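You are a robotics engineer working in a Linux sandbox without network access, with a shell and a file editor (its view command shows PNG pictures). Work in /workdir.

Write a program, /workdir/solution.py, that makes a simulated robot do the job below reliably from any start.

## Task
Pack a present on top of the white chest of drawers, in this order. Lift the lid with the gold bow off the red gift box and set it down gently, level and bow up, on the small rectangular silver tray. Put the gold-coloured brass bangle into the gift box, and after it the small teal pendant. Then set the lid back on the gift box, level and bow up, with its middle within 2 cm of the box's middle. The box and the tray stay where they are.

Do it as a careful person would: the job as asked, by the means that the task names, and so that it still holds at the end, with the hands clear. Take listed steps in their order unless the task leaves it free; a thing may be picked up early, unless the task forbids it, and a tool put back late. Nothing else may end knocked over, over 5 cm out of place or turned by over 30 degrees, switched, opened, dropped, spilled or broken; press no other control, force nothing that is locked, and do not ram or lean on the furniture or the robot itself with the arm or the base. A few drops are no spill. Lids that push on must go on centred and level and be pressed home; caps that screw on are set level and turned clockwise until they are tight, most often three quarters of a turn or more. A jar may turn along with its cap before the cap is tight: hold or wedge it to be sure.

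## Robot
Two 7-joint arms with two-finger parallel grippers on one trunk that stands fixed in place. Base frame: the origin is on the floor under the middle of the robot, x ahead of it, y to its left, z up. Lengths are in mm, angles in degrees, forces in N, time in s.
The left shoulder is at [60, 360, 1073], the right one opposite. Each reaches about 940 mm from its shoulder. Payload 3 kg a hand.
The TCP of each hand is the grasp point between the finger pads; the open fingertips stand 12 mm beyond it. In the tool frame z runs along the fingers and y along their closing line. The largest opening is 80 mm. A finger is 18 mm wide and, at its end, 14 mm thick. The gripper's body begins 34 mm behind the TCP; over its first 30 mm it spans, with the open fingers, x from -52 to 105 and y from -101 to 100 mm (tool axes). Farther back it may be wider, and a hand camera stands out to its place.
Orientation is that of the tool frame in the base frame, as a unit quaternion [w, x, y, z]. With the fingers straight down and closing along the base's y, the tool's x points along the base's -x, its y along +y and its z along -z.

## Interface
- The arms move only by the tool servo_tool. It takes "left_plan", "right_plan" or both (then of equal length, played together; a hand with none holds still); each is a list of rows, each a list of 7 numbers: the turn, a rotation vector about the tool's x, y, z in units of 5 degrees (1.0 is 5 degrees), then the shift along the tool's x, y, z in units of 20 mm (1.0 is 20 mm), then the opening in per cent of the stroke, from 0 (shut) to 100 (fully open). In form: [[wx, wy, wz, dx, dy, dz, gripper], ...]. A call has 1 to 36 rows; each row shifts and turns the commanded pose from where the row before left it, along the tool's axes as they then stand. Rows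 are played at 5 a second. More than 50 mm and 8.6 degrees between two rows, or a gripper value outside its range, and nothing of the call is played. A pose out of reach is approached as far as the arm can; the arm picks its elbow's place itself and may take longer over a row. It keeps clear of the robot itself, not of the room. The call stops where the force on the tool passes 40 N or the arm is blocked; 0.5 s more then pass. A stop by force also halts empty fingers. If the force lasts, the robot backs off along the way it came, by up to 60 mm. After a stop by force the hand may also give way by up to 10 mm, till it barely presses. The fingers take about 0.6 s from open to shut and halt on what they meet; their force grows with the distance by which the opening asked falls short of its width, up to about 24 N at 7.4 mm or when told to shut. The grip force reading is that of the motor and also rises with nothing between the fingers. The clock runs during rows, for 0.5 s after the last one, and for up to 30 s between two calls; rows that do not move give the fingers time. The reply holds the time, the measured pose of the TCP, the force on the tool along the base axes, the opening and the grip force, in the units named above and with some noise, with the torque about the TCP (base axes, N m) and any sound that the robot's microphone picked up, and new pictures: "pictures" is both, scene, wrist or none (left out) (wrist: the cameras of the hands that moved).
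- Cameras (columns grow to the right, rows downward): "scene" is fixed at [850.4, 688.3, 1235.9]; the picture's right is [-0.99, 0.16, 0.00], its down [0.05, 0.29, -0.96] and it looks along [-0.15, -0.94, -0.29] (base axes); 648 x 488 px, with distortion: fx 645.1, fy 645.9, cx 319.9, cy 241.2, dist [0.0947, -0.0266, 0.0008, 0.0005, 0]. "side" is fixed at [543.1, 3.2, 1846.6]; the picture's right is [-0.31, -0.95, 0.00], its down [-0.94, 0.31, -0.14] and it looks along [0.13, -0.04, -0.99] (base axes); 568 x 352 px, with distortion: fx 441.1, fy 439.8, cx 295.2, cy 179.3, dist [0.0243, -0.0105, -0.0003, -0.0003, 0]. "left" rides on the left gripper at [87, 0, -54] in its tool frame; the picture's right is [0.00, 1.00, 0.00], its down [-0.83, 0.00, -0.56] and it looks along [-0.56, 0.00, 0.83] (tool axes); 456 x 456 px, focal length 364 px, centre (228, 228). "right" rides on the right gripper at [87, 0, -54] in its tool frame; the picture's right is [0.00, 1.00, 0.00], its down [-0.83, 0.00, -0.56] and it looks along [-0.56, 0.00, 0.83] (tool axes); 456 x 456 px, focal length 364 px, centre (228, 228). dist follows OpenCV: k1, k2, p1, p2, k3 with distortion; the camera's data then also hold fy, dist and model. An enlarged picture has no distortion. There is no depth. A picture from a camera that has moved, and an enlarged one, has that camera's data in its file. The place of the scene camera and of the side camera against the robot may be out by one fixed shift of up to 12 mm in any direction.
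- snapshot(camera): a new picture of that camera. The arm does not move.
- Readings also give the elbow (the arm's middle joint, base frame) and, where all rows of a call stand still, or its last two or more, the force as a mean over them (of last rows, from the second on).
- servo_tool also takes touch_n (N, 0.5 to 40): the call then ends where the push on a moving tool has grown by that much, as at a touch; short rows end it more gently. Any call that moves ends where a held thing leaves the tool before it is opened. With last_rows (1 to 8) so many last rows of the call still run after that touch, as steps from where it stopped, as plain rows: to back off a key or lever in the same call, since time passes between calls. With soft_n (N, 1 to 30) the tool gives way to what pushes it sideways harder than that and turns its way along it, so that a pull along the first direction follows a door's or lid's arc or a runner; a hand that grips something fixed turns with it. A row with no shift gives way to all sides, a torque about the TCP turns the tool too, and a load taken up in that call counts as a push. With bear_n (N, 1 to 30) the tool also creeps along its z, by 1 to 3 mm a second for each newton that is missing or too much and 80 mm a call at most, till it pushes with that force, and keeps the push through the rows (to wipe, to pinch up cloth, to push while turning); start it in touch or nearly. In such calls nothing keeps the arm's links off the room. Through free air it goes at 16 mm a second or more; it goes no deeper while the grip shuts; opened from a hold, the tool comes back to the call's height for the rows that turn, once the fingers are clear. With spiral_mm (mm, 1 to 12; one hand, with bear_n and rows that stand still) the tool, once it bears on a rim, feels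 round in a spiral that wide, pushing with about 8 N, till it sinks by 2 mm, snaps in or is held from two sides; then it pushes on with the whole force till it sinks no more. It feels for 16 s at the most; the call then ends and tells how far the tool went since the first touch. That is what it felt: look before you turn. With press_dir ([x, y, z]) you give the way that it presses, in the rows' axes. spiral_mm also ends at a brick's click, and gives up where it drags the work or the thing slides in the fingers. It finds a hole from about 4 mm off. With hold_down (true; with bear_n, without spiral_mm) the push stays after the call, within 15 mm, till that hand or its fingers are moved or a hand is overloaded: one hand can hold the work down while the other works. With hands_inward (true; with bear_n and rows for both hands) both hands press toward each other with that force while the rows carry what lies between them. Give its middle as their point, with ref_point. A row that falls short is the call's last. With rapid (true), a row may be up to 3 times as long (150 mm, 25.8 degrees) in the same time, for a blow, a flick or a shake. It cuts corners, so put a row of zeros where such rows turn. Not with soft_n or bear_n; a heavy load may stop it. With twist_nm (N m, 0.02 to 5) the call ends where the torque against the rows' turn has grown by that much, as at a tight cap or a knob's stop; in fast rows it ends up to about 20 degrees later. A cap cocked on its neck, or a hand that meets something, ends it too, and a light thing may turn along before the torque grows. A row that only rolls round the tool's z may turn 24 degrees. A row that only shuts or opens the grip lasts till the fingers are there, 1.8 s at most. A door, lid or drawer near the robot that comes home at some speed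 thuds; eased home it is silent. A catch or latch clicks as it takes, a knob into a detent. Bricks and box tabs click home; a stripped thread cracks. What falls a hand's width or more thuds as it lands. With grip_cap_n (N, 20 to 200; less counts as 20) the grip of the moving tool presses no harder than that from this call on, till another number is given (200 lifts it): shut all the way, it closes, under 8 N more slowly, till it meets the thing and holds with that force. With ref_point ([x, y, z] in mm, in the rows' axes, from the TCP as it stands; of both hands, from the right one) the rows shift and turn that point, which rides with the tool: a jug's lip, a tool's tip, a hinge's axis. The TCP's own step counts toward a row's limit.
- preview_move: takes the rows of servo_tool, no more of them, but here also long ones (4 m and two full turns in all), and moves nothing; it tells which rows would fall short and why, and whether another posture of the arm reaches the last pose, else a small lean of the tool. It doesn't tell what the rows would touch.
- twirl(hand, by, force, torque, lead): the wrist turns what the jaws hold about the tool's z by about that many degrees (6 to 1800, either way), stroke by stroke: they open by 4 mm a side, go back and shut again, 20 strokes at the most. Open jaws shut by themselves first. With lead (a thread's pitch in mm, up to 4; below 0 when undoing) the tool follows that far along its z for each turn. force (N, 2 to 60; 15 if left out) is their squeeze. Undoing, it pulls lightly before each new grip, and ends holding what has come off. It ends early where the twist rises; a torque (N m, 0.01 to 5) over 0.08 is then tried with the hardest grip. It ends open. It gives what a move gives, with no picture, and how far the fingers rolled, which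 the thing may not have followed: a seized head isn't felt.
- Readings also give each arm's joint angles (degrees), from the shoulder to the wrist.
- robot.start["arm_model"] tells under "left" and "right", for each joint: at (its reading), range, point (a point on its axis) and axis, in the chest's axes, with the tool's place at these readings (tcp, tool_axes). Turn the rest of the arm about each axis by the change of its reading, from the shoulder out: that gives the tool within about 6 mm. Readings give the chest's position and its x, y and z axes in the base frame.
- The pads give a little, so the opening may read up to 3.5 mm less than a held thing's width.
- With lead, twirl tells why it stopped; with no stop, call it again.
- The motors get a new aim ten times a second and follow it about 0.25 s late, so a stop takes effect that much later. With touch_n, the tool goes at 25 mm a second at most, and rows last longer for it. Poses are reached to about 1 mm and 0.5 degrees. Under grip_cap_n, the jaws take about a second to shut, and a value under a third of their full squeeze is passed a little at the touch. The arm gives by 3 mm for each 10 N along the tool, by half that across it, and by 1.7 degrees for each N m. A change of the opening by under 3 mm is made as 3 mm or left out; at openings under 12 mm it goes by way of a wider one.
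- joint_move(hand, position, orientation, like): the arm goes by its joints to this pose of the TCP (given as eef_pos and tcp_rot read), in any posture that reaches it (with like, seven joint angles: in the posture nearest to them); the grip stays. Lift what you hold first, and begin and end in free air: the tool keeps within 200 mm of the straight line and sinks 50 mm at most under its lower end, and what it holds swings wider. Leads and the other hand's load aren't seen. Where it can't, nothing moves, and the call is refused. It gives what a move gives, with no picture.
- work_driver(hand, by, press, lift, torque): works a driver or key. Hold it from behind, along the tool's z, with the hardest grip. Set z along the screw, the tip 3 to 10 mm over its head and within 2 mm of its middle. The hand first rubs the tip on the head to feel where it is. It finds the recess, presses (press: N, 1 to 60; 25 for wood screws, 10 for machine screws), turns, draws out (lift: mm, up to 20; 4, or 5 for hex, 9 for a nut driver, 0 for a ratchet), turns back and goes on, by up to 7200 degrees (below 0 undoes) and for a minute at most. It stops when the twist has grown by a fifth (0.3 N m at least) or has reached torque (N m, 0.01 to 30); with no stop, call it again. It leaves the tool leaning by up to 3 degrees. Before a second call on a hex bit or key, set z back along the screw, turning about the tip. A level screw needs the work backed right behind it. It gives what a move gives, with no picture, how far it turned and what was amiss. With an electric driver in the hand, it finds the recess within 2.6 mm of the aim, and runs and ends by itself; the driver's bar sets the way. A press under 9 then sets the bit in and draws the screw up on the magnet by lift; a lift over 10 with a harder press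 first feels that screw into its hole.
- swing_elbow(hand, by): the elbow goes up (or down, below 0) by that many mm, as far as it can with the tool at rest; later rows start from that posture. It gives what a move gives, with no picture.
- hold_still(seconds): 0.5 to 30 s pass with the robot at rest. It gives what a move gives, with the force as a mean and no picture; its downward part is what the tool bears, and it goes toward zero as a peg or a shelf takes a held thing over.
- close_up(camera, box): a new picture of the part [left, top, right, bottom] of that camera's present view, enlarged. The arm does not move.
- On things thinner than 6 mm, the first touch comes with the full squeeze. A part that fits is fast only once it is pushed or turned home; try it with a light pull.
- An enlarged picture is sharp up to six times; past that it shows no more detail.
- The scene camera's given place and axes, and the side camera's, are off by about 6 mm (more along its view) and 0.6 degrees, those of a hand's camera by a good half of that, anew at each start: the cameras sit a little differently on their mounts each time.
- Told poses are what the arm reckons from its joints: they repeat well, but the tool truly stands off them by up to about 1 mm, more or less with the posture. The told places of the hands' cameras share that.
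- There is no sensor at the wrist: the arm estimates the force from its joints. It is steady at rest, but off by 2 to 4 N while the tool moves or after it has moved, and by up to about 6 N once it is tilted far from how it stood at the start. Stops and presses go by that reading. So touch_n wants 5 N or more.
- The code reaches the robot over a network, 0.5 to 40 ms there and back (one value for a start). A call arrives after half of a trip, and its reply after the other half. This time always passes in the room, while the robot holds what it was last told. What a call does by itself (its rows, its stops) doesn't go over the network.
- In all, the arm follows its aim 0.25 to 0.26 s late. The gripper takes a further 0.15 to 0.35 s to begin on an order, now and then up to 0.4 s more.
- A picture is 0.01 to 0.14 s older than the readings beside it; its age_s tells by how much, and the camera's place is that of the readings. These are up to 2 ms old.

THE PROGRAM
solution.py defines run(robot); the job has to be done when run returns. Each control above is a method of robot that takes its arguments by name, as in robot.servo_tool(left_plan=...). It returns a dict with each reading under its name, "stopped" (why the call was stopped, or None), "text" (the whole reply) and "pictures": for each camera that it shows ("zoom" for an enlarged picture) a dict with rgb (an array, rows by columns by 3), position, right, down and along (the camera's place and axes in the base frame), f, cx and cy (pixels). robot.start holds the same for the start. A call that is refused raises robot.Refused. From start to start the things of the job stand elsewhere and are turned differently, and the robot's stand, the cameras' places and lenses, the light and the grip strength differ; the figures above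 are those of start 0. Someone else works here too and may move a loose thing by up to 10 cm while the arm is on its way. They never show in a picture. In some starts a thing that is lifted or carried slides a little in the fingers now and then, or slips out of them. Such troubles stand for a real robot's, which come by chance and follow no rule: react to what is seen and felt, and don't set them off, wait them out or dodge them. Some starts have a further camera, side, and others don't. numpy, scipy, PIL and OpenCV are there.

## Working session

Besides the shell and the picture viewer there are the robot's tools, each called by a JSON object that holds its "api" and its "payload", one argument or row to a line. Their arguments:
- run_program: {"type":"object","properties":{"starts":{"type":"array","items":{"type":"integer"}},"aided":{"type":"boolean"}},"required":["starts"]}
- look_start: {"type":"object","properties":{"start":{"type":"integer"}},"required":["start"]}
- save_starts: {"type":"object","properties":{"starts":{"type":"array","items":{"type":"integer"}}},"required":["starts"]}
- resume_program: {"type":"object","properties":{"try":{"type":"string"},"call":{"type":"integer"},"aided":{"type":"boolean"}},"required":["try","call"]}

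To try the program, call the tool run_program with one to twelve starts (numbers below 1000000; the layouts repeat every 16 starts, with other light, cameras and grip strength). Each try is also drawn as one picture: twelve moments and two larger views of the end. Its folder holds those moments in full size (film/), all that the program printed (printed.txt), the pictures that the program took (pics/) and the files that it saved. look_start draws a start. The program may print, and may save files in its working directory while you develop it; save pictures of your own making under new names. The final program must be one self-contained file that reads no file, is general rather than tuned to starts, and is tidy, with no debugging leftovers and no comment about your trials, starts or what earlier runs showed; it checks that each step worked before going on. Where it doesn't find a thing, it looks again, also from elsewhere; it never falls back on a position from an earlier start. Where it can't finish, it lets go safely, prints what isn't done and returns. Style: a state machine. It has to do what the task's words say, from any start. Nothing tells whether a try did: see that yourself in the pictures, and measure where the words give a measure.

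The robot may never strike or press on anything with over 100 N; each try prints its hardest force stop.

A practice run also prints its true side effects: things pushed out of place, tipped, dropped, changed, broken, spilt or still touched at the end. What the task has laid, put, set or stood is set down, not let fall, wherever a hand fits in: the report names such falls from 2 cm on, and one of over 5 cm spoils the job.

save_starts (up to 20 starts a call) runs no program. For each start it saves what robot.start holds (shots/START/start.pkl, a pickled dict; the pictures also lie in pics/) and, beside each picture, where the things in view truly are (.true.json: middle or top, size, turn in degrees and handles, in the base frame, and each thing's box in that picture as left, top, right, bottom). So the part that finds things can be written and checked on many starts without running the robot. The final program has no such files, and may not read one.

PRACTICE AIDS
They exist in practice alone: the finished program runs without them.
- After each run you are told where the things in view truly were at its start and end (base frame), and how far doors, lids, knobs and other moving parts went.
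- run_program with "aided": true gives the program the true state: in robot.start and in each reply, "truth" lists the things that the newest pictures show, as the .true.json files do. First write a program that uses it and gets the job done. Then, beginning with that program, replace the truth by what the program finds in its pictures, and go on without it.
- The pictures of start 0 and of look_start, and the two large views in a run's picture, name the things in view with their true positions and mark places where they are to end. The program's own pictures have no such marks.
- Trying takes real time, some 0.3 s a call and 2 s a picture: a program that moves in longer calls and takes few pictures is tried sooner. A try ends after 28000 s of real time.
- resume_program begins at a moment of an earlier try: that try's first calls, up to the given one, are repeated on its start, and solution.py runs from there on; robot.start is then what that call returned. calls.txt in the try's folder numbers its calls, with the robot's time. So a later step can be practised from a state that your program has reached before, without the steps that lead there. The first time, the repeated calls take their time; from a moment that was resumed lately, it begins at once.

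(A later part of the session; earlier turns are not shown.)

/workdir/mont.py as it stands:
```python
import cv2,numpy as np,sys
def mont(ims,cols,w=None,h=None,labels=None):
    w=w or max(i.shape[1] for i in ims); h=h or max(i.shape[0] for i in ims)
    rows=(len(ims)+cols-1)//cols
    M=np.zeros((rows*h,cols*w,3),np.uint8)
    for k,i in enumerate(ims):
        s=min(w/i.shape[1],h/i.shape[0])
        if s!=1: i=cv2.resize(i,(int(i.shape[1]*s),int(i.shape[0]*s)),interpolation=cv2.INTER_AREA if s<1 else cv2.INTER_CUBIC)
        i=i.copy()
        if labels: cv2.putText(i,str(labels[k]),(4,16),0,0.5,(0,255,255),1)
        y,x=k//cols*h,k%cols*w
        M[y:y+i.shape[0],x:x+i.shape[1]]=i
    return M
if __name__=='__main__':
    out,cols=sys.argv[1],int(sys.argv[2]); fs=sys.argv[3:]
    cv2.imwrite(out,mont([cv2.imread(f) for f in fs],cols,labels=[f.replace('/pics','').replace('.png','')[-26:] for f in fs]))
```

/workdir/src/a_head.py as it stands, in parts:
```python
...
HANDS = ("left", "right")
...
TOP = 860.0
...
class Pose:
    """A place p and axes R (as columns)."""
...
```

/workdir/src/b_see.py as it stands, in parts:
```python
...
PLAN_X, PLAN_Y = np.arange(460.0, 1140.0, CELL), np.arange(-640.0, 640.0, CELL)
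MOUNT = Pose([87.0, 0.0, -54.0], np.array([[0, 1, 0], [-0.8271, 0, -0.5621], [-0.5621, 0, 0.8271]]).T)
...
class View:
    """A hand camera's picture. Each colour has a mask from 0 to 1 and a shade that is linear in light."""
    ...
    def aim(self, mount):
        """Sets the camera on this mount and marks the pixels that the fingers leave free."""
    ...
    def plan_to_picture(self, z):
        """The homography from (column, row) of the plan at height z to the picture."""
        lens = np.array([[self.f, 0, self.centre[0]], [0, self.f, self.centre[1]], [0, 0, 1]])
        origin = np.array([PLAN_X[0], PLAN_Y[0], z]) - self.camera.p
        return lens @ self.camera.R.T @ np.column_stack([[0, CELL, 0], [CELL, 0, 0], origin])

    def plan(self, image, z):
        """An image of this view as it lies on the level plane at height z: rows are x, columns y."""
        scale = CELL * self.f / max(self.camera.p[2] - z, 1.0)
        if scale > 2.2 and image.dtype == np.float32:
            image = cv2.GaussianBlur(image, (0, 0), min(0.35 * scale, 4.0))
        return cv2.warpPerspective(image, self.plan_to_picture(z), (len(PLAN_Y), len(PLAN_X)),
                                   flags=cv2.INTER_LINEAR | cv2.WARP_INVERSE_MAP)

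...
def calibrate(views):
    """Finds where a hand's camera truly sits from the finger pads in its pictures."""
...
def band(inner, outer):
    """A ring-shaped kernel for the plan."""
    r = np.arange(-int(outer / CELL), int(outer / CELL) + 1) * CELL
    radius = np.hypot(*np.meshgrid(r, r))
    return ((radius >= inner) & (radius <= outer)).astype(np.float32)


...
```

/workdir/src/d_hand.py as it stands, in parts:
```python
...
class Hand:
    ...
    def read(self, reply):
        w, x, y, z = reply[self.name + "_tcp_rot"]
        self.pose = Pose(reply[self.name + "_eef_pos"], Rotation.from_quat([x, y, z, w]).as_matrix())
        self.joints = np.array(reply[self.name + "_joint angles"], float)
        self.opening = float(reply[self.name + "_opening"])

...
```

{"api": "run_program", "payload": {
  "starts": [17,18,22,24,25,27,28,30,31,23],
  "aided": true
}}

```text
start 17: the program ran to its end; ended at 32 s after 20 calls; force stops 0; side effects: none; picture: runs/007_start17/film.png
truly, at the start (base frame, mm): box lid middle [907.0, -75.0, 892.0], turned -180.0 degrees; silver tray top [644.0, 74.0, 864.0], turned -37.0 degrees; brass bangle middle [984.0, -263.0, 868.0], turned 80.0 degrees; gift box middle [907.0, -75.0, 876.0], turned -180.0 degrees; teal resin pendant middle [620.0, -223.0, 863.0], turned 163.0 degrees; kitchen scale tare button middle [634.0, 225.0, 879.0], slid to -0.0 (shut 0.0, open 2.0); silver display tray middle [644.0, 74.0, 864.0], turned -37.0 degrees; kitchen scale middle [720.0, 280.0, 869.0], turned -90.0 degrees; rubber stamp middle [779.0, -300.0, 899.0], turned -90.0 degrees; ink pad middle [829.0, -420.0, 868.0], turned -90.0 degrees; pencil middle [933.0, -424.0, 949.0], turned -29.0 degrees
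truly, at the end (base frame, mm): box lid middle [907.0, -75.0, 892.0], turned -180.0 degrees; silver tray top [644.0, 74.0, 864.0], turned -37.0 degrees; brass bangle middle [984.0, -263.0, 868.0], turned 80.0 degrees; gift box middle [907.0, -75.0, 876.0], turned -180.0 degrees; teal resin pendant middle [620.0, -223.0, 863.0], turned 163.0 degrees; kitchen scale tare button middle [634.0, 225.0, 879.0], slid to -0.0 (shut 0.0, open 2.0); kitchen scale middle [720.0, 280.0, 869.0], turned -90.0 degrees; rubber stamp middle [779.0, -300.0, 899.0], turned -90.0 degrees; ink pad middle [829.0, -420.0, 868.0], turned -90.0 degrees; pencil middle [933.0, -424.0, 949.0], turned -29.0 degrees; pen middle [936.0, -455.0, 935.0], turned 29.0 degrees
truly, parts that move: kitchen scale tare button slides from 0 (shut) to 2 (open) mm: -0 at the start, -0 to -0 on the way, -0 at the end; bottom left small parts cabinet drawer slides from 0 (shut) to 125 (open) mm: 0 at the start, 0 to 0 on the way, 0 at the end; middle left small parts cabinet drawer slides from 0 (shut) to 125 (open) mm: 0 at the start, 0 to 0 on the way, 0 at the end; bottom right small parts cabinet drawer slides from 0 (shut) to 125 (open) mm: 0 at the start, 0 to 0 on the way, 0 at the end; middle right small parts cabinet drawer slides from 0 (shut) to 125 (open) mm: 0 at the start, 0 to 0 on the way, 0 at the end; bottom third small parts cabinet drawer slides from 0 (shut) to 125 (open) mm: 0 at the start, 0 to 0 on the way, 0 at the end; middle third small parts cabinet drawer slides from 0 (shut) to 125 (open) mm: 0 at the start, 0 to 0 on the way, 0 at the end; top left small parts cabinet drawer slides from 0 (shut) to 125 (open) mm: 0 at the start, 0 to 0 on the way, 0 at the end

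start 18: the program ran to its end; ended at 32 s after 20 calls; force stops 0; side effects: none; picture: runs/007_start18/film.png
truly, at the start (base frame, mm): box lid middle [836.0, -25.0, 892.0], turned 180.0 degrees; silver tray top [683.0, 119.0, 864.0], turned -23.0 degrees; brass bangle middle [811.0, -250.0, 868.0], turned 14.0 degrees; gift box middle [836.0, -25.0, 876.0], turned 180.0 degrees; teal resin pendant middle [653.0, -174.0, 863.0], turned -12.0 degrees; rubber stamp middle [707.0, -250.0, 899.0], turned -90.0 degrees; kitchen scale tare button middle [584.0, 275.0, 879.0], slid to -0.0 (shut 0.0, open 2.0); silver hook clasp middle [877.0, 152.0, 1230.0], turned -100.0 degrees; silver hook clasp middle [905.0, 139.0, 1230.0], turned -30.0 degrees; silver display tray middle [683.0, 119.0, 864.0], turned -23.0 degrees; ink pad middle [757.0, -370.0, 868.0], turned -90.0 degrees; bottom right small parts cabinet drawer middle [915.0, -146.0, 1160.0], slid to 0.0 (shut 0.0, open 125.0); bottom left small parts cabinet drawer middle [915.0, 145.0, 1160.0], slid to 0.0 (shut 0.0, open 125.0); middle left small parts cabinet drawer middle [915.0, 145.0, 1257.0], slid to 0.0 (shut 0.0, open 125.0); kitchen scale middle [670.0, 330.0, 869.0], turned -90.0 degrees; copper jump ring middle [871.0, -40.0, 1230.0], turned 180.0 degrees
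truly, at the end (base frame, mm): box lid middle [836.0, -25.0, 892.0], turned 180.0 degrees; silver tray top [683.0, 119.0, 864.0], turned -23.0 degrees; brass bangle middle [811.0, -250.0, 868.0], turned 14.0 degrees; gift box middle [836.0, -25.0, 876.0], turned 180.0 degrees; teal resin pendant middle [653.0, -174.0, 863.0], turned -12.0 degrees; kitchen scale middle [670.0, 330.0, 869.0], turned -90.0 degrees; kitchen scale tare button middle [584.0, 275.0, 879.0], slid to -0.0 (shut 0.0, open 2.0); ink pad middle [757.0, -370.0, 868.0], turned -90.0 degrees; rubber stamp middle [707.0, -250.0, 899.0], turned -90.0 degrees; pencil middle [883.0, -374.0, 949.0], turned -29.0 degrees; pen middle [886.0, -405.0, 935.0], turned 29.0 degrees; pen middle [909.0, -418.0, 935.0], turned 91.0 degrees; marker pen middle [913.0, -373.0, 931.0], turned 17.0 degrees; pen pot middle [910.0, -390.0, 909.0], turned -90.0 degrees; pen middle [935.0, -376.0, 935.0], turned -152.0 degrees
truly, parts that move: kitchen scale tare button slides from 0 (shut) to 2 (open) mm: -0 at the start, -0 to -0 on the way, -0 at the end; bottom right small parts cabinet drawer slides from 0 (shut) to 125 (open) mm: 0 at the start, 0 to 0 on the way, 0 at the end; bottom left small parts cabinet drawer slides from 0 (shut) to 125 (open) mm: 0 at the start, 0 to 0 on the way, 0 at the end; middle left small parts cabinet drawer slides from 0 (shut) to 125 (open) mm: 0 at the start, 0 to 0 on the way, 0 at the end; middle right small parts cabinet drawer slides from 0 (shut) to 125 (open) mm: 0 at the start, 0 to 0 on the way, 0 at the end; middle second small parts cabinet drawer slides from 0 (shut) to 125 (open) mm: 0 at the start, 0 to 0 on the way, 0 at the end; bottom second small parts cabinet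 drawer slides from 0 (shut) to 125 (open) mm: 0 at the start, 0 to 0 on the way, 0 at the end; top second small parts cabinet drawer slides from 0 (shut) to 125 (open) mm: 0 at the start, 0 to 0 on the way, 0 at the end

start 22: the program ran to its end; ended at 32 s after 20 calls; force stops 0; side effects: none; picture: runs/007_start22/film.png
truly, at the start (base frame, mm): box lid middle [807.0, -25.0, 892.0], turned 180.0 degrees; silver tray top [889.0, 117.0, 864.0], turned 101.0 degrees; brass bangle middle [937.0, -270.0, 868.0], turned -102.0 degrees; gift box middle [807.0, -25.0, 876.0], turned 180.0 degrees; teal resin pendant middle [630.0, 21.0, 863.0], turned 42.0 degrees; rubber stamp middle [679.0, -250.0, 899.0], turned -90.0 degrees; ink pad middle [729.0, -370.0, 868.0], turned -90.0 degrees; kitchen scale tare button middle [584.0, 275.0, 879.0], slid to -0.0 (shut 0.0, open 2.0); bottom right small parts cabinet drawer middle [915.0, -145.0, 1160.0], slid to 0.0 (shut 0.0, open 125.0); middle left small parts cabinet drawer middle [915.0, 146.0, 1257.0], slid to 0.0 (shut 0.0, open 125.0); bottom left small parts cabinet drawer middle [915.0, 146.0, 1160.0], slid to 0.0 (shut 0.0, open 125.0); middle right small parts cabinet drawer middle [915.0, -145.0, 1257.0], slid to 0.0 (shut 0.0, open 125.0); middle second small parts cabinet drawer middle [915.0, 49.0, 1257.0], slid to 0.0 (shut 0.0, open 125.0); kitchen scale middle [670.0, 330.0, 869.0], turned -90.0 degrees; top left small parts cabinet drawer middle [915.0, 146.0, 1354.0], slid to 0.0 (shut 0.0, open 125.0); bottom second small parts cabinet drawer middle [915.0, 49.0, 1160.0], slid to 0.0 (shut 0.0, open 125.0)
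truly, at the end (base frame, mm): box lid middle [807.0, -25.0, 892.0], turned 180.0 degrees; silver tray top [889.0, 117.0, 864.0], turned 101.0 degrees; brass bangle middle [937.0, -270.0, 868.0], turned -102.0 degrees; gift box middle [807.0, -25.0, 876.0], turned 180.0 degrees; teal resin pendant middle [630.0, 21.0, 863.0], turned 42.0 degrees; kitchen scale middle [670.0, 330.0, 869.0], turned -90.0 degrees; kitchen scale tare button middle [584.0, 275.0, 879.0], slid to -0.0 (shut 0.0, open 2.0); ink pad middle [729.0, -370.0, 868.0], turned -90.0 degrees; rubber stamp middle [679.0, -250.0, 899.0], turned -90.0 degrees; pencil middle [883.0, -374.0, 949.0], turned -29.0 degrees; pen middle [886.0, -405.0, 935.0], turned 29.0 degrees; pen middle [909.0, -418.0, 935.0], turned 91.0 degrees; marker pen middle [913.0, -373.0, 931.0], turned 17.0 degrees; pencil middle [938.0, -405.0, 949.0], turned 150.0 degrees; pen pot middle [911.0, -390.0, 909.0], turned -90.0 degrees; pen middle [935.0, -376.0, 935.0], turned -152.0 degrees
truly, parts that move: kitchen scale tare button slides from 0 (shut) to 2 (open) mm: -0 at the start, -0 to -0 on the way, -0 at the end; bottom right small parts cabinet drawer slides from 0 (shut) to 125 (open) mm: 0 at the start, 0 to 0 on the way, 0 at the end; middle left small parts cabinet drawer slides from 0 (shut) to 125 (open) mm: 0 at the start, 0 to 0 on the way, 0 at the end; bottom left small parts cabinet drawer slides from 0 (shut) to 125 (open) mm: 0 at the start, 0 to 0 on the way, 0 at the end; middle right small parts cabinet drawer slides from 0 (shut) to 125 (open) mm: 0 at the start, 0 to 0 on the way, 0 at the end; middle second small parts cabinet drawer slides from 0 (shut) to 125 (open) mm: 0 at the start, 0 to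 0 on the way, 0 at the end; top left small parts cabinet drawer slides from 0 (shut) to 125 (open) mm: 0 at the start, 0 to 0 on the way, 0 at the end; bottom second small parts cabinet drawer slides from 0 (shut) to 125 (open) mm: 0 at the start, 0 to 0 on the way, 0 at the end

start 24: the program ran to its end; ended at 32 s after 20 calls; force stops 0; side effects: none; picture: runs/007_start24/film.png
truly, at the start (base frame, mm): box lid middle [906.0, -75.0, 892.0], turned 180.0 degrees; silver tray top [773.0, 36.0, 864.0], turned 113.0 degrees; brass bangle middle [699.0, -156.0, 868.0], turned -146.0 degrees; gift box middle [906.0, -75.0, 876.0], turned 180.0 degrees; teal resin pendant middle [595.0, -45.0, 863.0], turned 125.0 degrees; kitchen scale tare button middle [634.0, 225.0, 879.0], slid to -0.0 (shut 0.0, open 2.0); rubber stamp middle [777.0, -300.0, 899.0], turned -90.0 degrees; kitchen scale middle [720.0, 280.0, 869.0], turned -90.0 degrees; silver display tray middle [773.0, 36.0, 864.0], turned 113.0 degrees; bottom right small parts cabinet drawer middle [965.0, -196.0, 1160.0], slid to 0.0 (shut 0.0, open 125.0); ink pad middle [827.0, -420.0, 868.0], turned -90.0 degrees; bottom left small parts cabinet drawer middle [965.0, 96.0, 1160.0], slid to 0.0 (shut 0.0, open 125.0); middle right small parts cabinet drawer middle [965.0, -196.0, 1257.0], slid to 0.0 (shut 0.0, open 125.0); middle left small parts cabinet drawer middle [965.0, 96.0, 1257.0], slid to 0.0 (shut 0.0, open 125.0); bottom third small parts cabinet drawer middle [965.0, -98.0, 1160.0], slid to 0.0 (shut 0.0, open 125.0); pencil middle [933.0, -424.0, 949.0], turned -29.0 degrees
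truly, at the end (base frame, mm): box lid middle [906.0, -75.0, 892.0], turned 180.0 degrees; silver tray top [773.0, 36.0, 864.0], turned 113.0 degrees; brass bangle middle [699.0, -156.0, 868.0], turned -146.0 degrees; gift box middle [906.0, -75.0, 876.0], turned 180.0 degrees; teal resin pendant middle [595.0, -45.0, 863.0], turned 125.0 degrees; kitchen scale tare button middle [634.0, 225.0, 879.0], slid to -0.0 (shut 0.0, open 2.0); kitchen scale middle [720.0, 280.0, 869.0], turned -90.0 degrees; rubber stamp middle [777.0, -300.0, 899.0], turned -90.0 degrees; ink pad middle [827.0, -420.0, 868.0], turned -90.0 degrees; pencil middle [933.0, -424.0, 949.0], turned -29.0 degrees; pen middle [936.0, -455.0, 935.0], turned 29.0 degrees
truly, parts that move: kitchen scale tare button slides from 0 (shut) to 2 (open) mm: -0 at the start, -0 to -0 on the way, -0 at the end; bottom right small parts cabinet drawer slides from 0 (shut) to 125 (open) mm: 0 at the start, 0 to 0 on the way, 0 at the end; bottom left small parts cabinet drawer slides from 0 (shut) to 125 (open) mm: 0 at the start, 0 to 0 on the way, 0 at the end; middle right small parts cabinet drawer slides from 0 (shut) to 125 (open) mm: 0 at the start, 0 to 0 on the way, 0 at the end; middle left small parts cabinet drawer slides from 0 (shut) to 125 (open) mm: 0 at the start, 0 to 0 on the way, 0 at the end; bottom third small parts cabinet drawer slides from 0 (shut) to 125 (open) mm: 0 at the start, 0 to 0 on the way, 0 at the end; middle third small parts cabinet drawer slides from 0 (shut) to 125 (open) mm: 0 at the start, 0 to 0 on the way, 0 at the end; top right small parts cabinet drawer slides from 0 (shut) to 125 (open) mm: 0 at the start, 0 to 0 on the way, 0 at the end

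start 25: the program ran to its end; ended at 32 s after 20 calls; force stops 0; side effects: none; picture: runs/007_start25/film.png
truly, at the start (base frame, mm): box lid middle [749.0, 31.0, 892.0], turned 180.0 degrees; silver tray top [664.0, 163.0, 864.0], turned 8.0 degrees; brass bangle middle [931.0, -103.0, 868.0], turned -39.0 degrees; gift box middle [749.0, 31.0, 876.0], turned 180.0 degrees; teal resin pendant middle [616.0, 40.0, 863.0], turned 103.0 degrees; rubber stamp middle [620.0, -194.0, 899.0], turned -90.0 degrees; ink pad middle [670.0, -314.0, 868.0], turned -90.0 degrees; kitchen scale tare button middle [584.0, 275.0, 879.0], slid to -0.0 (shut 0.0, open 2.0); bottom right small parts cabinet drawer middle [915.0, -145.0, 1160.0], slid to 0.0 (shut 0.0, open 125.0); middle right small parts cabinet drawer middle [915.0, -145.0, 1257.0], slid to 0.0 (shut 0.0, open 125.0); kitchen scale middle [670.0, 330.0, 869.0], turned -90.0 degrees; silver display tray middle [664.0, 163.0, 864.0], turned 8.0 degrees; pencil middle [883.0, -374.0, 949.0], turned -29.0 degrees; bottom third small parts cabinet drawer middle [915.0, -48.0, 1160.0], slid to 0.0 (shut 0.0, open 125.0); top right small parts cabinet drawer middle [915.0, -145.0, 1354.0], slid to 0.0 (shut 0.0, open 125.0); pen middle [886.0, -405.0, 935.0], turned 29.0 degrees
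truly, at the end (base frame, mm): box lid middle [749.0, 31.0, 892.0], turned 180.0 degrees; silver tray top [664.0, 163.0, 864.0], turned 8.0 degrees; brass bangle middle [931.0, -103.0, 868.0], turned -39.0 degrees; gift box middle [749.0, 31.0, 876.0], turned 180.0 degrees; teal resin pendant middle [616.0, 40.0, 863.0], turned 103.0 degrees; kitchen scale middle [670.0, 330.0, 869.0], turned -90.0 degrees; kitchen scale tare button middle [584.0, 275.0, 879.0], slid to -0.0 (shut 0.0, open 2.0); ink pad middle [670.0, -314.0, 868.0], turned -90.0 degrees; rubber stamp middle [620.0, -194.0, 899.0], turned -90.0 degrees; pencil middle [883.0, -374.0, 949.0], turned -29.0 degrees; pen middle [886.0, -405.0, 935.0], turned 29.0 degrees; pen middle [909.0, -418.0, 935.0], turned 91.0 degrees; silver display tray middle [664.0, 163.0, 864.0], turned 8.0 degrees; marker pen middle [913.0, -373.0, 931.0], turned 17.0 degrees; pencil middle [938.0, -405.0, 949.0], turned 150.0 degrees; pen pot middle [911.0, -390.0, 909.0], turned -90.0 degrees
truly, parts that move: kitchen scale tare button slides from 0 (shut) to 2 (open) mm: -0 at the start, -0 to -0 on the way, -0 at the end; bottom right small parts cabinet drawer slides from 0 (shut) to 125 (open) mm: 0 at the start, 0 to 0 on the way, 0 at the end; middle right small parts cabinet drawer slides from 0 (shut) to 125 (open) mm: 0 at the start, 0 to 0 on the way, 0 at the end; bottom third small parts cabinet drawer slides from 0 (shut) to 125 (open) mm: 0 at the start, 0 to 0 on the way, 0 at the end; top right small parts cabinet drawer slides from 0 (shut) to 125 (open) mm: 0 at the start, 0 to 0 on the way, 0 at the end; bottom left small parts cabinet drawer slides from 0 (shut) to 125 (open) mm: 0 at the start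, 0 to 0 on the way, 0 at the end; middle left small parts cabinet drawer slides from 0 (shut) to 125 (open) mm: 0 at the start, 0 to 0 on the way, 0 at the end; middle third small parts cabinet drawer slides from 0 (shut) to 125 (open) mm: 0 at the start, 0 to 0 on the way, 0 at the end

start 27: the program ran to its end; ended at 32 s after 20 calls; force stops 0; side effects: none; picture: runs/007_start27/film.png
truly, at the start (base frame, mm): box lid middle [799.0, -23.0, 892.0], turned -180.0 degrees; silver tray top [873.0, 98.0, 864.0], turned -171.0 degrees; brass bangle middle [890.0, -223.0, 868.0], turned 72.0 degrees; gift box middle [799.0, -23.0, 876.0], turned -180.0 degrees; teal resin pendant middle [662.0, 37.0, 863.0], turned 101.0 degrees; rubber stamp middle [670.0, -248.0, 899.0], turned -90.0 degrees; kitchen scale tare button middle [634.0, 225.0, 879.0], slid to -0.0 (shut 0.0, open 2.0); kitchen scale middle [720.0, 280.0, 869.0], turned -90.0 degrees; ink pad middle [720.0, -368.0, 868.0], turned -90.0 degrees; gold hook clasp middle [927.0, -92.0, 1132.0], turned -140.0 degrees; bottom right small parts cabinet drawer middle [965.0, -196.0, 1160.0], slid to 0.0 (shut 0.0, open 125.0); middle right small parts cabinet drawer middle [965.0, -196.0, 1257.0], slid to 0.0 (shut 0.0, open 125.0); bottom left small parts cabinet drawer middle [965.0, 96.0, 1160.0], slid to 0.0 (shut 0.0, open 125.0); middle left small parts cabinet drawer middle [965.0, 96.0, 1257.0], slid to 0.0 (shut 0.0, open 125.0); bottom third small parts cabinet drawer middle [965.0, -98.0, 1160.0], slid to 0.0 (shut 0.0, open 125.0); middle third small parts cabinet drawer middle [965.0, -98.0, 1257.0], slid to 0.0 (shut 0.0, open 125.0)
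truly, at the end (base frame, mm): box lid middle [799.0, -23.0, 892.0], turned -180.0 degrees; silver tray top [873.0, 98.0, 864.0], turned -171.0 degrees; brass bangle middle [890.0, -223.0, 868.0], turned 72.0 degrees; gift box middle [799.0, -23.0, 876.0], turned -180.0 degrees; teal resin pendant middle [662.0, 37.0, 863.0], turned 101.0 degrees; ink pad middle [720.0, -368.0, 868.0], turned -90.0 degrees; rubber stamp middle [670.0, -248.0, 899.0], turned -90.0 degrees; kitchen scale tare button middle [634.0, 225.0, 879.0], slid to -0.0 (shut 0.0, open 2.0); kitchen scale middle [720.0, 280.0, 869.0], turned -90.0 degrees; pencil middle [933.0, -424.0, 949.0], turned -29.0 degrees; pen middle [936.0, -455.0, 935.0], turned 29.0 degrees
truly, parts that move: kitchen scale tare button slides from 0 (shut) to 2 (open) mm: -0 at the start, -0 to -0 on the way, -0 at the end; bottom right small parts cabinet drawer slides from 0 (shut) to 125 (open) mm: 0 at the start, 0 to 0 on the way, 0 at the end; middle right small parts cabinet drawer slides from 0 (shut) to 125 (open) mm: 0 at the start, 0 to 0 on the way, 0 at the end; bottom left small parts cabinet drawer slides from 0 (shut) to 125 (open) mm: 0 at the start, 0 to 0 on the way, 0 at the end; middle left small parts cabinet drawer slides from 0 (shut) to 125 (open) mm: 0 at the start, 0 to 0 on the way, 0 at the end; bottom third small parts cabinet drawer slides from 0 (shut) to 125 (open) mm: 0 at the start, 0 to 0 on the way, 0 at the end; middle third small parts cabinet drawer slides from 0 (shut) to 125 (open) mm: 0 at the start, 0 to 0 on the way, 0 at the end; top third small parts cabinet drawer slides from 0 (shut) to 125 (open) mm: 0 at the start, 0 to 0 on the way, 0 at the end

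start 28: the program ran to its end; ended at 32 s after 20 calls; force stops 0; side effects: none; picture: runs/007_start28/film.png
truly, at the start (base frame, mm): box lid middle [820.0, -25.0, 892.0], turned 180.0 degrees; silver tray top [730.0, 165.0, 864.0], turned 177.0 degrees; brass bangle middle [588.0, -105.0, 868.0], turned -130.0 degrees; gift box middle [820.0, -25.0, 876.0], turned 180.0 degrees; teal resin pendant middle [940.0, -170.0, 863.0], turned 34.0 degrees; kitchen scale tare button middle [584.0, 275.0, 879.0], slid to -0.0 (shut 0.0, open 2.0); rubber stamp middle [691.0, -250.0, 899.0], turned -90.0 degrees; silver display tray middle [730.0, 165.0, 864.0], turned 177.0 degrees; kitchen scale middle [670.0, 330.0, 869.0], turned -90.0 degrees; silver hook clasp middle [877.0, 152.0, 1230.0], turned -100.0 degrees; bottom right small parts cabinet drawer middle [915.0, -146.0, 1160.0], slid to 0.0 (shut 0.0, open 125.0); middle right small parts cabinet drawer middle [915.0, -146.0, 1257.0], slid to 0.0 (shut 0.0, open 125.0); bottom left small parts cabinet drawer middle [915.0, 145.0, 1160.0], slid to 0.0 (shut 0.0, open 125.0); middle left small parts cabinet drawer middle [915.0, 145.0, 1257.0], slid to 0.0 (shut 0.0, open 125.0); bottom second small parts cabinet drawer middle [915.0, 48.0, 1160.0], slid to 0.0 (shut 0.0, open 125.0); ink pad middle [741.0, -370.0, 868.0], turned -90.0 degrees
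truly, at the end (base frame, mm): box lid middle [820.0, -25.0, 892.0], turned 180.0 degrees; silver tray top [730.0, 165.0, 864.0], turned 177.0 degrees; brass bangle middle [588.0, -105.0, 868.0], turned -130.0 degrees; gift box middle [820.0, -25.0, 876.0], turned 180.0 degrees; teal resin pendant middle [940.0, -170.0, 863.0], turned 34.0 degrees; kitchen scale middle [670.0, 330.0, 869.0], turned -90.0 degrees; kitchen scale tare button middle [584.0, 275.0, 879.0], slid to -0.0 (shut 0.0, open 2.0); ink pad middle [741.0, -370.0, 868.0], turned -90.0 degrees; rubber stamp middle [691.0, -250.0, 899.0], turned -90.0 degrees; pencil middle [883.0, -374.0, 949.0], turned -29.0 degrees; pen middle [886.0, -405.0, 935.0], turned 29.0 degrees; pen middle [909.0, -418.0, 935.0], turned 91.0 degrees; marker pen middle [913.0, -373.0, 931.0], turned 17.0 degrees; pencil middle [938.0, -406.0, 949.0], turned 150.0 degrees; pen pot middle [910.0, -390.0, 909.0], turned -90.0 degrees; pen middle [935.0, -376.0, 935.0], turned -152.0 degrees
truly, parts that move: kitchen scale tare button slides from 0 (shut) to 2 (open) mm: -0 at the start, -0 to -0 on the way, -0 at the end; bottom right small parts cabinet drawer slides from 0 (shut) to 125 (open) mm: 0 at the start, 0 to 0 on the way, 0 at the end; middle right small parts cabinet drawer slides from 0 (shut) to 125 (open) mm: 0 at the start, 0 to 0 on the way, 0 at the end; bottom left small parts cabinet drawer slides from 0 (shut) to 125 (open) mm: 0 at the start, 0 to 0 on the way, 0 at the end; middle left small parts cabinet drawer slides from 0 (shut) to 125 (open) mm: 0 at the start, 0 to 0 on the way, 0 at the end; bottom second small parts cabinet drawer slides from 0 (shut) to 125 (open) mm: 0 at the start, 0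 to 0 on the way, 0 at the end; top left small parts cabinet drawer slides from 0 (shut) to 125 (open) mm: 0 at the start, 0 to 0 on the way, 0 at the end; bottom third small parts cabinet drawer slides from 0 (shut) to 125 (open) mm: 0 at the start, 0 to 0 on the way, 0 at the end

start 30: the program ran to its end; ended at 33 s after 20 calls; force stops 0; side effects: none; picture: runs/007_start30/film.png
truly, at the start (base frame, mm): box lid middle [849.0, 13.0, 892.0], turned 180.0 degrees; silver tray top [756.0, 163.0, 864.0], turned 90.0 degrees; brass bangle middle [872.0, 118.0, 868.0], turned 1.0 degrees; gift box middle [849.0, 13.0, 876.0], turned 180.0 degrees; teal resin pendant middle [701.0, -43.0, 863.0], turned 17.0 degrees; kitchen scale tare button middle [684.0, 275.0, 879.0], slid to -0.0 (shut 0.0, open 2.0); silver display tray middle [756.0, 163.0, 864.0], turned 90.0 degrees; kitchen scale middle [770.0, 330.0, 869.0], turned -90.0 degrees; rubber stamp middle [720.0, -212.0, 899.0], turned -90.0 degrees; ink pad middle [770.0, -332.0, 868.0], turned -90.0 degrees
truly, at the end (base frame, mm): box lid middle [849.0, 13.0, 892.0], turned 180.0 degrees; silver tray top [756.0, 163.0, 864.0], turned 90.0 degrees; brass bangle middle [872.0, 118.0, 868.0], turned 1.0 degrees; gift box middle [849.0, 13.0, 876.0], turned 180.0 degrees; teal resin pendant middle [701.0, -43.0, 863.0], turned 17.0 degrees; kitchen scale tare button middle [684.0, 275.0, 879.0], slid to -0.0 (shut 0.0, open 2.0); ink pad middle [770.0, -332.0, 868.0], turned -90.0 degrees; kitchen scale middle [770.0, 330.0, 869.0], turned -90.0 degrees; rubber stamp middle [720.0, -212.0, 899.0], turned -90.0 degrees
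truly, parts that move: kitchen scale tare button slides from 0 (shut) to 2 (open) mm: -0 at the start, -0 to -0 on the way, -0 at the end; middle left small parts cabinet drawer slides from 0 (shut) to 125 (open) mm: 0 at the start, 0 to 0 on the way, 0 at the end; bottom left small parts cabinet drawer slides from 0 (shut) to 125 (open) mm: 0 at the start, 0 to 0 on the way, 0 at the end; middle second small parts cabinet drawer slides from 0 (shut) to 125 (open) mm: 0 at the start, 0 to 0 on the way, 0 at the end; bottom second small parts cabinet drawer slides from 0 (shut) to 125 (open) mm: 0 at the start, 0 to 0 on the way, 0 at the end; middle third small parts cabinet drawer slides from 0 (shut) to 125 (open) mm: 0 at the start, 0 to 0 on the way, 0 at the end; bottom third small parts cabinet drawer slides from 0 (shut) to 125 (open) mm: 0 at the start, 0 to 0 on the way, 0 at the end; top third small parts cabinet drawer slides from 0 (shut) to 125 (open) mm: 0 at the start, 0 to 0 on the way, 0 at the end

start 31: the program ran to its end; ended at 35 s after 20 calls; force stops 0; side effects: none; picture: runs/007_start31/film.png
truly, at the start (base frame, mm): box lid middle [848.0, -75.0, 892.0], turned 180.0 degrees; silver tray top [644.0, 58.0, 864.0], turned 56.0 degrees; brass bangle middle [954.0, -328.0, 868.0], turned 112.0 degrees; gift box middle [848.0, -75.0, 876.0], turned 180.0 degrees; teal resin pendant middle [631.0, -100.0, 863.0], turned 10.0 degrees; rubber stamp middle [719.0, -300.0, 899.0], turned -90.0 degrees; ink pad middle [769.0, -420.0, 868.0], turned -90.0 degrees; kitchen scale tare button middle [634.0, 225.0, 879.0], slid to -0.0 (shut 0.0, open 2.0); pencil middle [933.0, -424.0, 949.0], turned -29.0 degrees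; kitchen scale middle [720.0, 280.0, 869.0], turned -90.0 degrees; silver display tray middle [644.0, 58.0, 864.0], turned 56.0 degrees; bottom right small parts cabinet drawer middle [965.0, -196.0, 1160.0], slid to 0.0 (shut 0.0, open 125.0); pen middle [936.0, -455.0, 935.0], turned 29.0 degrees; middle right small parts cabinet drawer middle [965.0, -196.0, 1257.0], slid to 0.0 (shut 0.0, open 125.0); marker pen middle [962.0, -423.0, 931.0], turned 17.0 degrees; pen middle [959.0, -468.0, 935.0], turned 91.0 degrees
truly, at the end (base frame, mm): box lid middle [848.0, -75.0, 892.0], turned 180.0 degrees; silver tray top [644.0, 58.0, 864.0], turned 56.0 degrees; brass bangle middle [954.0, -328.0, 868.0], turned 112.0 degrees; gift box middle [848.0, -75.0, 876.0], turned 180.0 degrees; teal resin pendant middle [631.0, -100.0, 863.0], turned 10.0 degrees; rubber stamp middle [719.0, -300.0, 899.0], turned -90.0 degrees; ink pad middle [769.0, -420.0, 868.0], turned -90.0 degrees; kitchen scale tare button middle [634.0, 225.0, 879.0], slid to -0.0 (shut 0.0, open 2.0); kitchen scale middle [720.0, 280.0, 869.0], turned -90.0 degrees; pencil middle [933.0, -424.0, 949.0], turned -29.0 degrees; pen middle [936.0, -455.0, 935.0], turned 29.0 degrees
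truly, parts that move: kitchen scale tare button slides from 0 (shut) to 2 (open) mm: -0 at the start, -0 to -0 on the way, -0 at the end; bottom right small parts cabinet drawer slides from 0 (shut) to 125 (open) mm: 0 at the start, 0 to 0 on the way, 0 at the end; middle right small parts cabinet drawer slides from 0 (shut) to 125 (open) mm: 0 at the start, 0 to 0 on the way, 0 at the end; bottom third small parts cabinet drawer slides from 0 (shut) to 125 (open) mm: 0 at the start, 0 to 0 on the way, 0 at the end; top right small parts cabinet drawer slides from 0 (shut) to 125 (open) mm: 0 at the start, 0 to 0 on the way, 0 at the end; middle third small parts cabinet drawer slides from 0 (shut) to 125 (open) mm: 0 at the start, 0 to 0 on the way, 0 at the end; middle left small parts cabinet drawer slides from 0 (shut) to 125 (open) mm: 0 at the start, 0 to 0 on the way, 0 at the end; bottom left small parts cabinet drawer slides from 0 (shut) to 125 (open) mm: 0 at the start, 0 to 0 on the way, 0 at the end

start 23: the program ran to its end; ended at 34 s after 20 calls; force stops 0; side effects: none; picture: runs/007_start23/film.png
truly, at the start (base frame, mm): box lid middle [853.0, -125.0, 892.0], turned -180.0 degrees; silver tray top [675.0, -78.0, 864.0], turned -5.0 degrees; brass bangle middle [856.0, -277.0, 868.0], turned 55.0 degrees; gift box middle [853.0, -125.0, 876.0], turned -180.0 degrees; teal resin pendant middle [633.0, -179.0, 863.0], turned -166.0 degrees; kitchen scale tare button middle [634.0, 175.0, 879.0], slid to -0.0 (shut 0.0, open 2.0); kitchen scale middle [720.0, 230.0, 869.0], turned -90.0 degrees; rubber stamp middle [724.0, -350.0, 899.0], turned -90.0 degrees; silver display tray middle [675.0, -78.0, 864.0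], turned -5.0 degrees; ink pad middle [774.0, -470.0, 868.0], turned -90.0 degrees
truly, at the end (base frame, mm): box lid middle [853.0, -125.0, 892.0], turned -180.0 degrees; silver tray top [675.0, -78.0, 864.0], turned -5.0 degrees; brass bangle middle [856.0, -277.0, 868.0], turned 55.0 degrees; gift box middle [853.0, -125.0, 876.0], turned -180.0 degrees; teal resin pendant middle [633.0, -179.0, 863.0], turned -166.0 degrees; rubber stamp middle [724.0, -350.0, 899.0], turned -90.0 degrees; ink pad middle [774.0, -470.0, 868.0], turned -90.0 degrees; kitchen scale middle [720.0, 230.0, 869.0], turned -90.0 degrees; kitchen scale tare button middle [634.0, 175.0, 879.0], slid to -0.0 (shut 0.0, open 2.0)
truly, parts that move: kitchen scale tare button slides from 0 (shut) to 2 (open) mm: -0 at the start, -0 to -0 on the way, -0 at the end; bottom right small parts cabinet drawer slides from 0 (shut) to 125 (open) mm: 0 at the start, 0 to 0 on the way, 0 at the end; middle right small parts cabinet drawer slides from 0 (shut) to 125 (open) mm: 0 at the start, 0 to 0 on the way, 0 at the end; bottom third small parts cabinet drawer slides from 0 (shut) to 125 (open) mm: 0 at the start, 0 to 0 on the way, 0 at the end; middle third small parts cabinet drawer slides from 0 (shut) to 125 (open) mm: 0 at the start, 0 to 0 on the way, 0 at the end; top right small parts cabinet drawer slides from 0 (shut) to 125 (open) mm: 0 at the start, 0 to 0 on the way, 0 at the end; top third small parts cabinet drawer slides from 0 (shut) to 125 (open) mm: 0 at the start, 0 to 0 on the way, 0 at the end; middle left small parts cabinet drawer slides from 0 (shut) to 125 (open) mm: 0 at the start, 0 to 0 on the way, 0 at the end
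```

```bash
cd /workdir && cat > src/e_room.py <<'E'


# ---------------------------------------------------------------- the room

def find_front(views):
    """The x of the top's front edge: the last long line that runs across the near part of the plan."""
    rows, columns = PLAN_X < 700, np.abs(PLAN_Y) < 320
    total, count = np.zeros((2, rows.sum() - 4))
    for view in views:
        shade = view.plan(view.light - view.mask["thing"], TOP)[rows][:, columns]
        free = view.plan(view.free, TOP)[rows][:, columns] > 0.99
        both = free[4:] & free[:-4]
        total += (np.clip(shade[4:] - shade[:-4], -1, 1) * both).sum(1)
        count += both.sum(1)
    step = total / np.maximum(count, 300)
    return float(PLAN_X[2 + np.argmax(step)])


def clutter_heights(views):
    """For each cell of the plan, how high over the top something stands there.

    A cell may be filled where no view sees the white top through it. Each pixel of a thing is then
    put down to the lowest such cell on its ray.
    """
    heights = np.zeros((len(PLAN_X), len(PLAN_Y)), np.float32)
    size = views[0].light.shape[::-1]
    filled = [cv2.morphologyEx((view.mask["thing"] > 0.5).astype(np.uint8), cv2.MORPH_CLOSE, band(0, 6).astype(np.uint8))
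              for view in views]
    free = [(view.free > 0.9).astype(np.uint8) for view in views]
    left = [cv2.erode(mask & seen, np.ones((2, 2))) for mask, seen in zip(filled, free)]
    for height in np.arange(0.0, 200.0, 4.0):
        z = TOP + height
        seen = np.array([view.plan(mask, z) for view, mask in zip(views, free)])
        full = np.array([view.plan(mask, z) for view, mask in zip(views, filled)])
        may = np.all(full >= seen, 0).astype(np.uint8)
        for k, view in enumerate(views):
            heights[(view.plan(left[k], z) & may) > 0] = height + 4
            left[k] &= 1 - cv2.warpPerspective(may, view.plan_to_picture(z), size, borderValue=1)
    return heights
E
cat > dev.py <<'E'
import pickle,time,sys,glob
from mont import mont
exec(''.join(open(f).read() for f in sorted(glob.glob('src/*.py'))))
def pose_of(r,h):
    w,x,y,z=r[h+'_tcp_rot']; return Pose(r[h+'_eef_pos'],Rotation.from_quat([x,y,z,w]).as_matrix())
def load(run):
    L=pickle.load(open(run+'/log.pkl','rb')); out=[]
    for i,(n,kw,r) in enumerate(L):
        for h in HANDS:
            if h in r.get('pictures',{}):
                v=View(r['pictures'][h],pose_of(r,h),r[h+'_opening']); v.hand=h; v.rgb=r['pictures'][h]['rgb']; v.call=i
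                v.truth={t['name']:t for t in r.get('truth',[])}; out.append(v)
    return L,out
def survey(run):
    L,V=load(run); M={}
    for h in HANDS:
        M[h]=calibrate([v for v in V if v.hand==h][:4])
        for v in V:
            if v.hand==h: v.aim(M[h])
    T={}
    for v in V[:8]: T.update(v.truth)
    return L,V,M,T
RUNS=['runs/006_start16']+sorted(glob.glob('runs/007_*'))
TN={'lid':'box lid','bangle':'brass bangle','pendant':'teal resin pendant','box':'gift box','tray':'silver tray'}
E
cat > t5.py <<'E'
exec(open('dev.py').read())
ims=[]
for run in RUNS:
    L,V,M,T=survey(run); sv=V[2:8]
    fr=find_front(sv); t0=time.time(); H=clutter_heights(sv); dt=time.time()-t0
    st=T['rubber stamp']['centre']; i,j=int((st[0]-PLAN_X[0])/2),int((st[1]-PLAN_Y[0])/2)
    print(run,'front',fr,T['kitchen scale']['centre'][0]-155,'stamp',H[i-20:i+20,j-25:j+25].max(),round(dt,1),[(m.p-MOUNT.p).round(1).tolist() for m in M.values()])
    im=cv2.applyColorMap(np.clip(H*1.6,0,255).astype('u1'),cv2.COLORMAP_TURBO)[::-1,::-1]; ims.append(im)
cv2.imwrite('v/a.png',mont(ims[:8],2,labels=RUNS))
E
python3 t5.py
```

```text
runs/006_start16 front 572.0 565.0 stamp 68.0 1.0 [[1.9, -0.1, -1.4], [0.5, 2.4, 1.0]]
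runs/007_start17 front 570.0 565.0 stamp 108.0 0.9 [[1.9, 0.6, -0.7], [4.0, 2.5, 1.4]]
runs/007_start18 front 524.0 515.0 stamp 84.0 0.9 [[1.0, 0.8, -1.0], [0.8, -1.7, 6.5]]
runs/007_start22 front 522.0 515.0 stamp 128.0 0.9 [[3.6, -2.2, -2.9], [2.2, 1.0, 1.0]]
runs/007_start23 front 572.0 565.0 stamp 64.0 0.9 [[2.4, 1.0, 0.2], [-2.4, 1.5, 4.7]]
runs/007_start24 front 572.0 565.0 stamp 92.0 0.8 [[4.8, 1.1, -4.7], [4.0, -0.7, -1.8]]
runs/007_start25 front 522.0 515.0 stamp 76.0 0.9 [[-0.4, 1.0, 3.4], [4.7, 1.5, -5.4]]
runs/007_start27 front 572.0 565.0 stamp 68.0 0.9 [[6.4, -0.8, -3.3], [1.6, -1.3, 0.7]]
runs/007_start28 front 522.0 515.0 stamp 168.0 0.9 [[-1.2, -2.4, -1.9], [2.1, 1.5, 3.3]]
runs/007_start30 front 622.0 615.0 stamp 76.0 0.9 [[0.8, -0.3, 2.2], [-1.3, -1.9, 3.0]]
runs/007_start31 front 570.0 565.0 stamp 68.0 1.0 [[5.1, -2.1, -1.0], [-1.2, -1.7, 0.1]]
```

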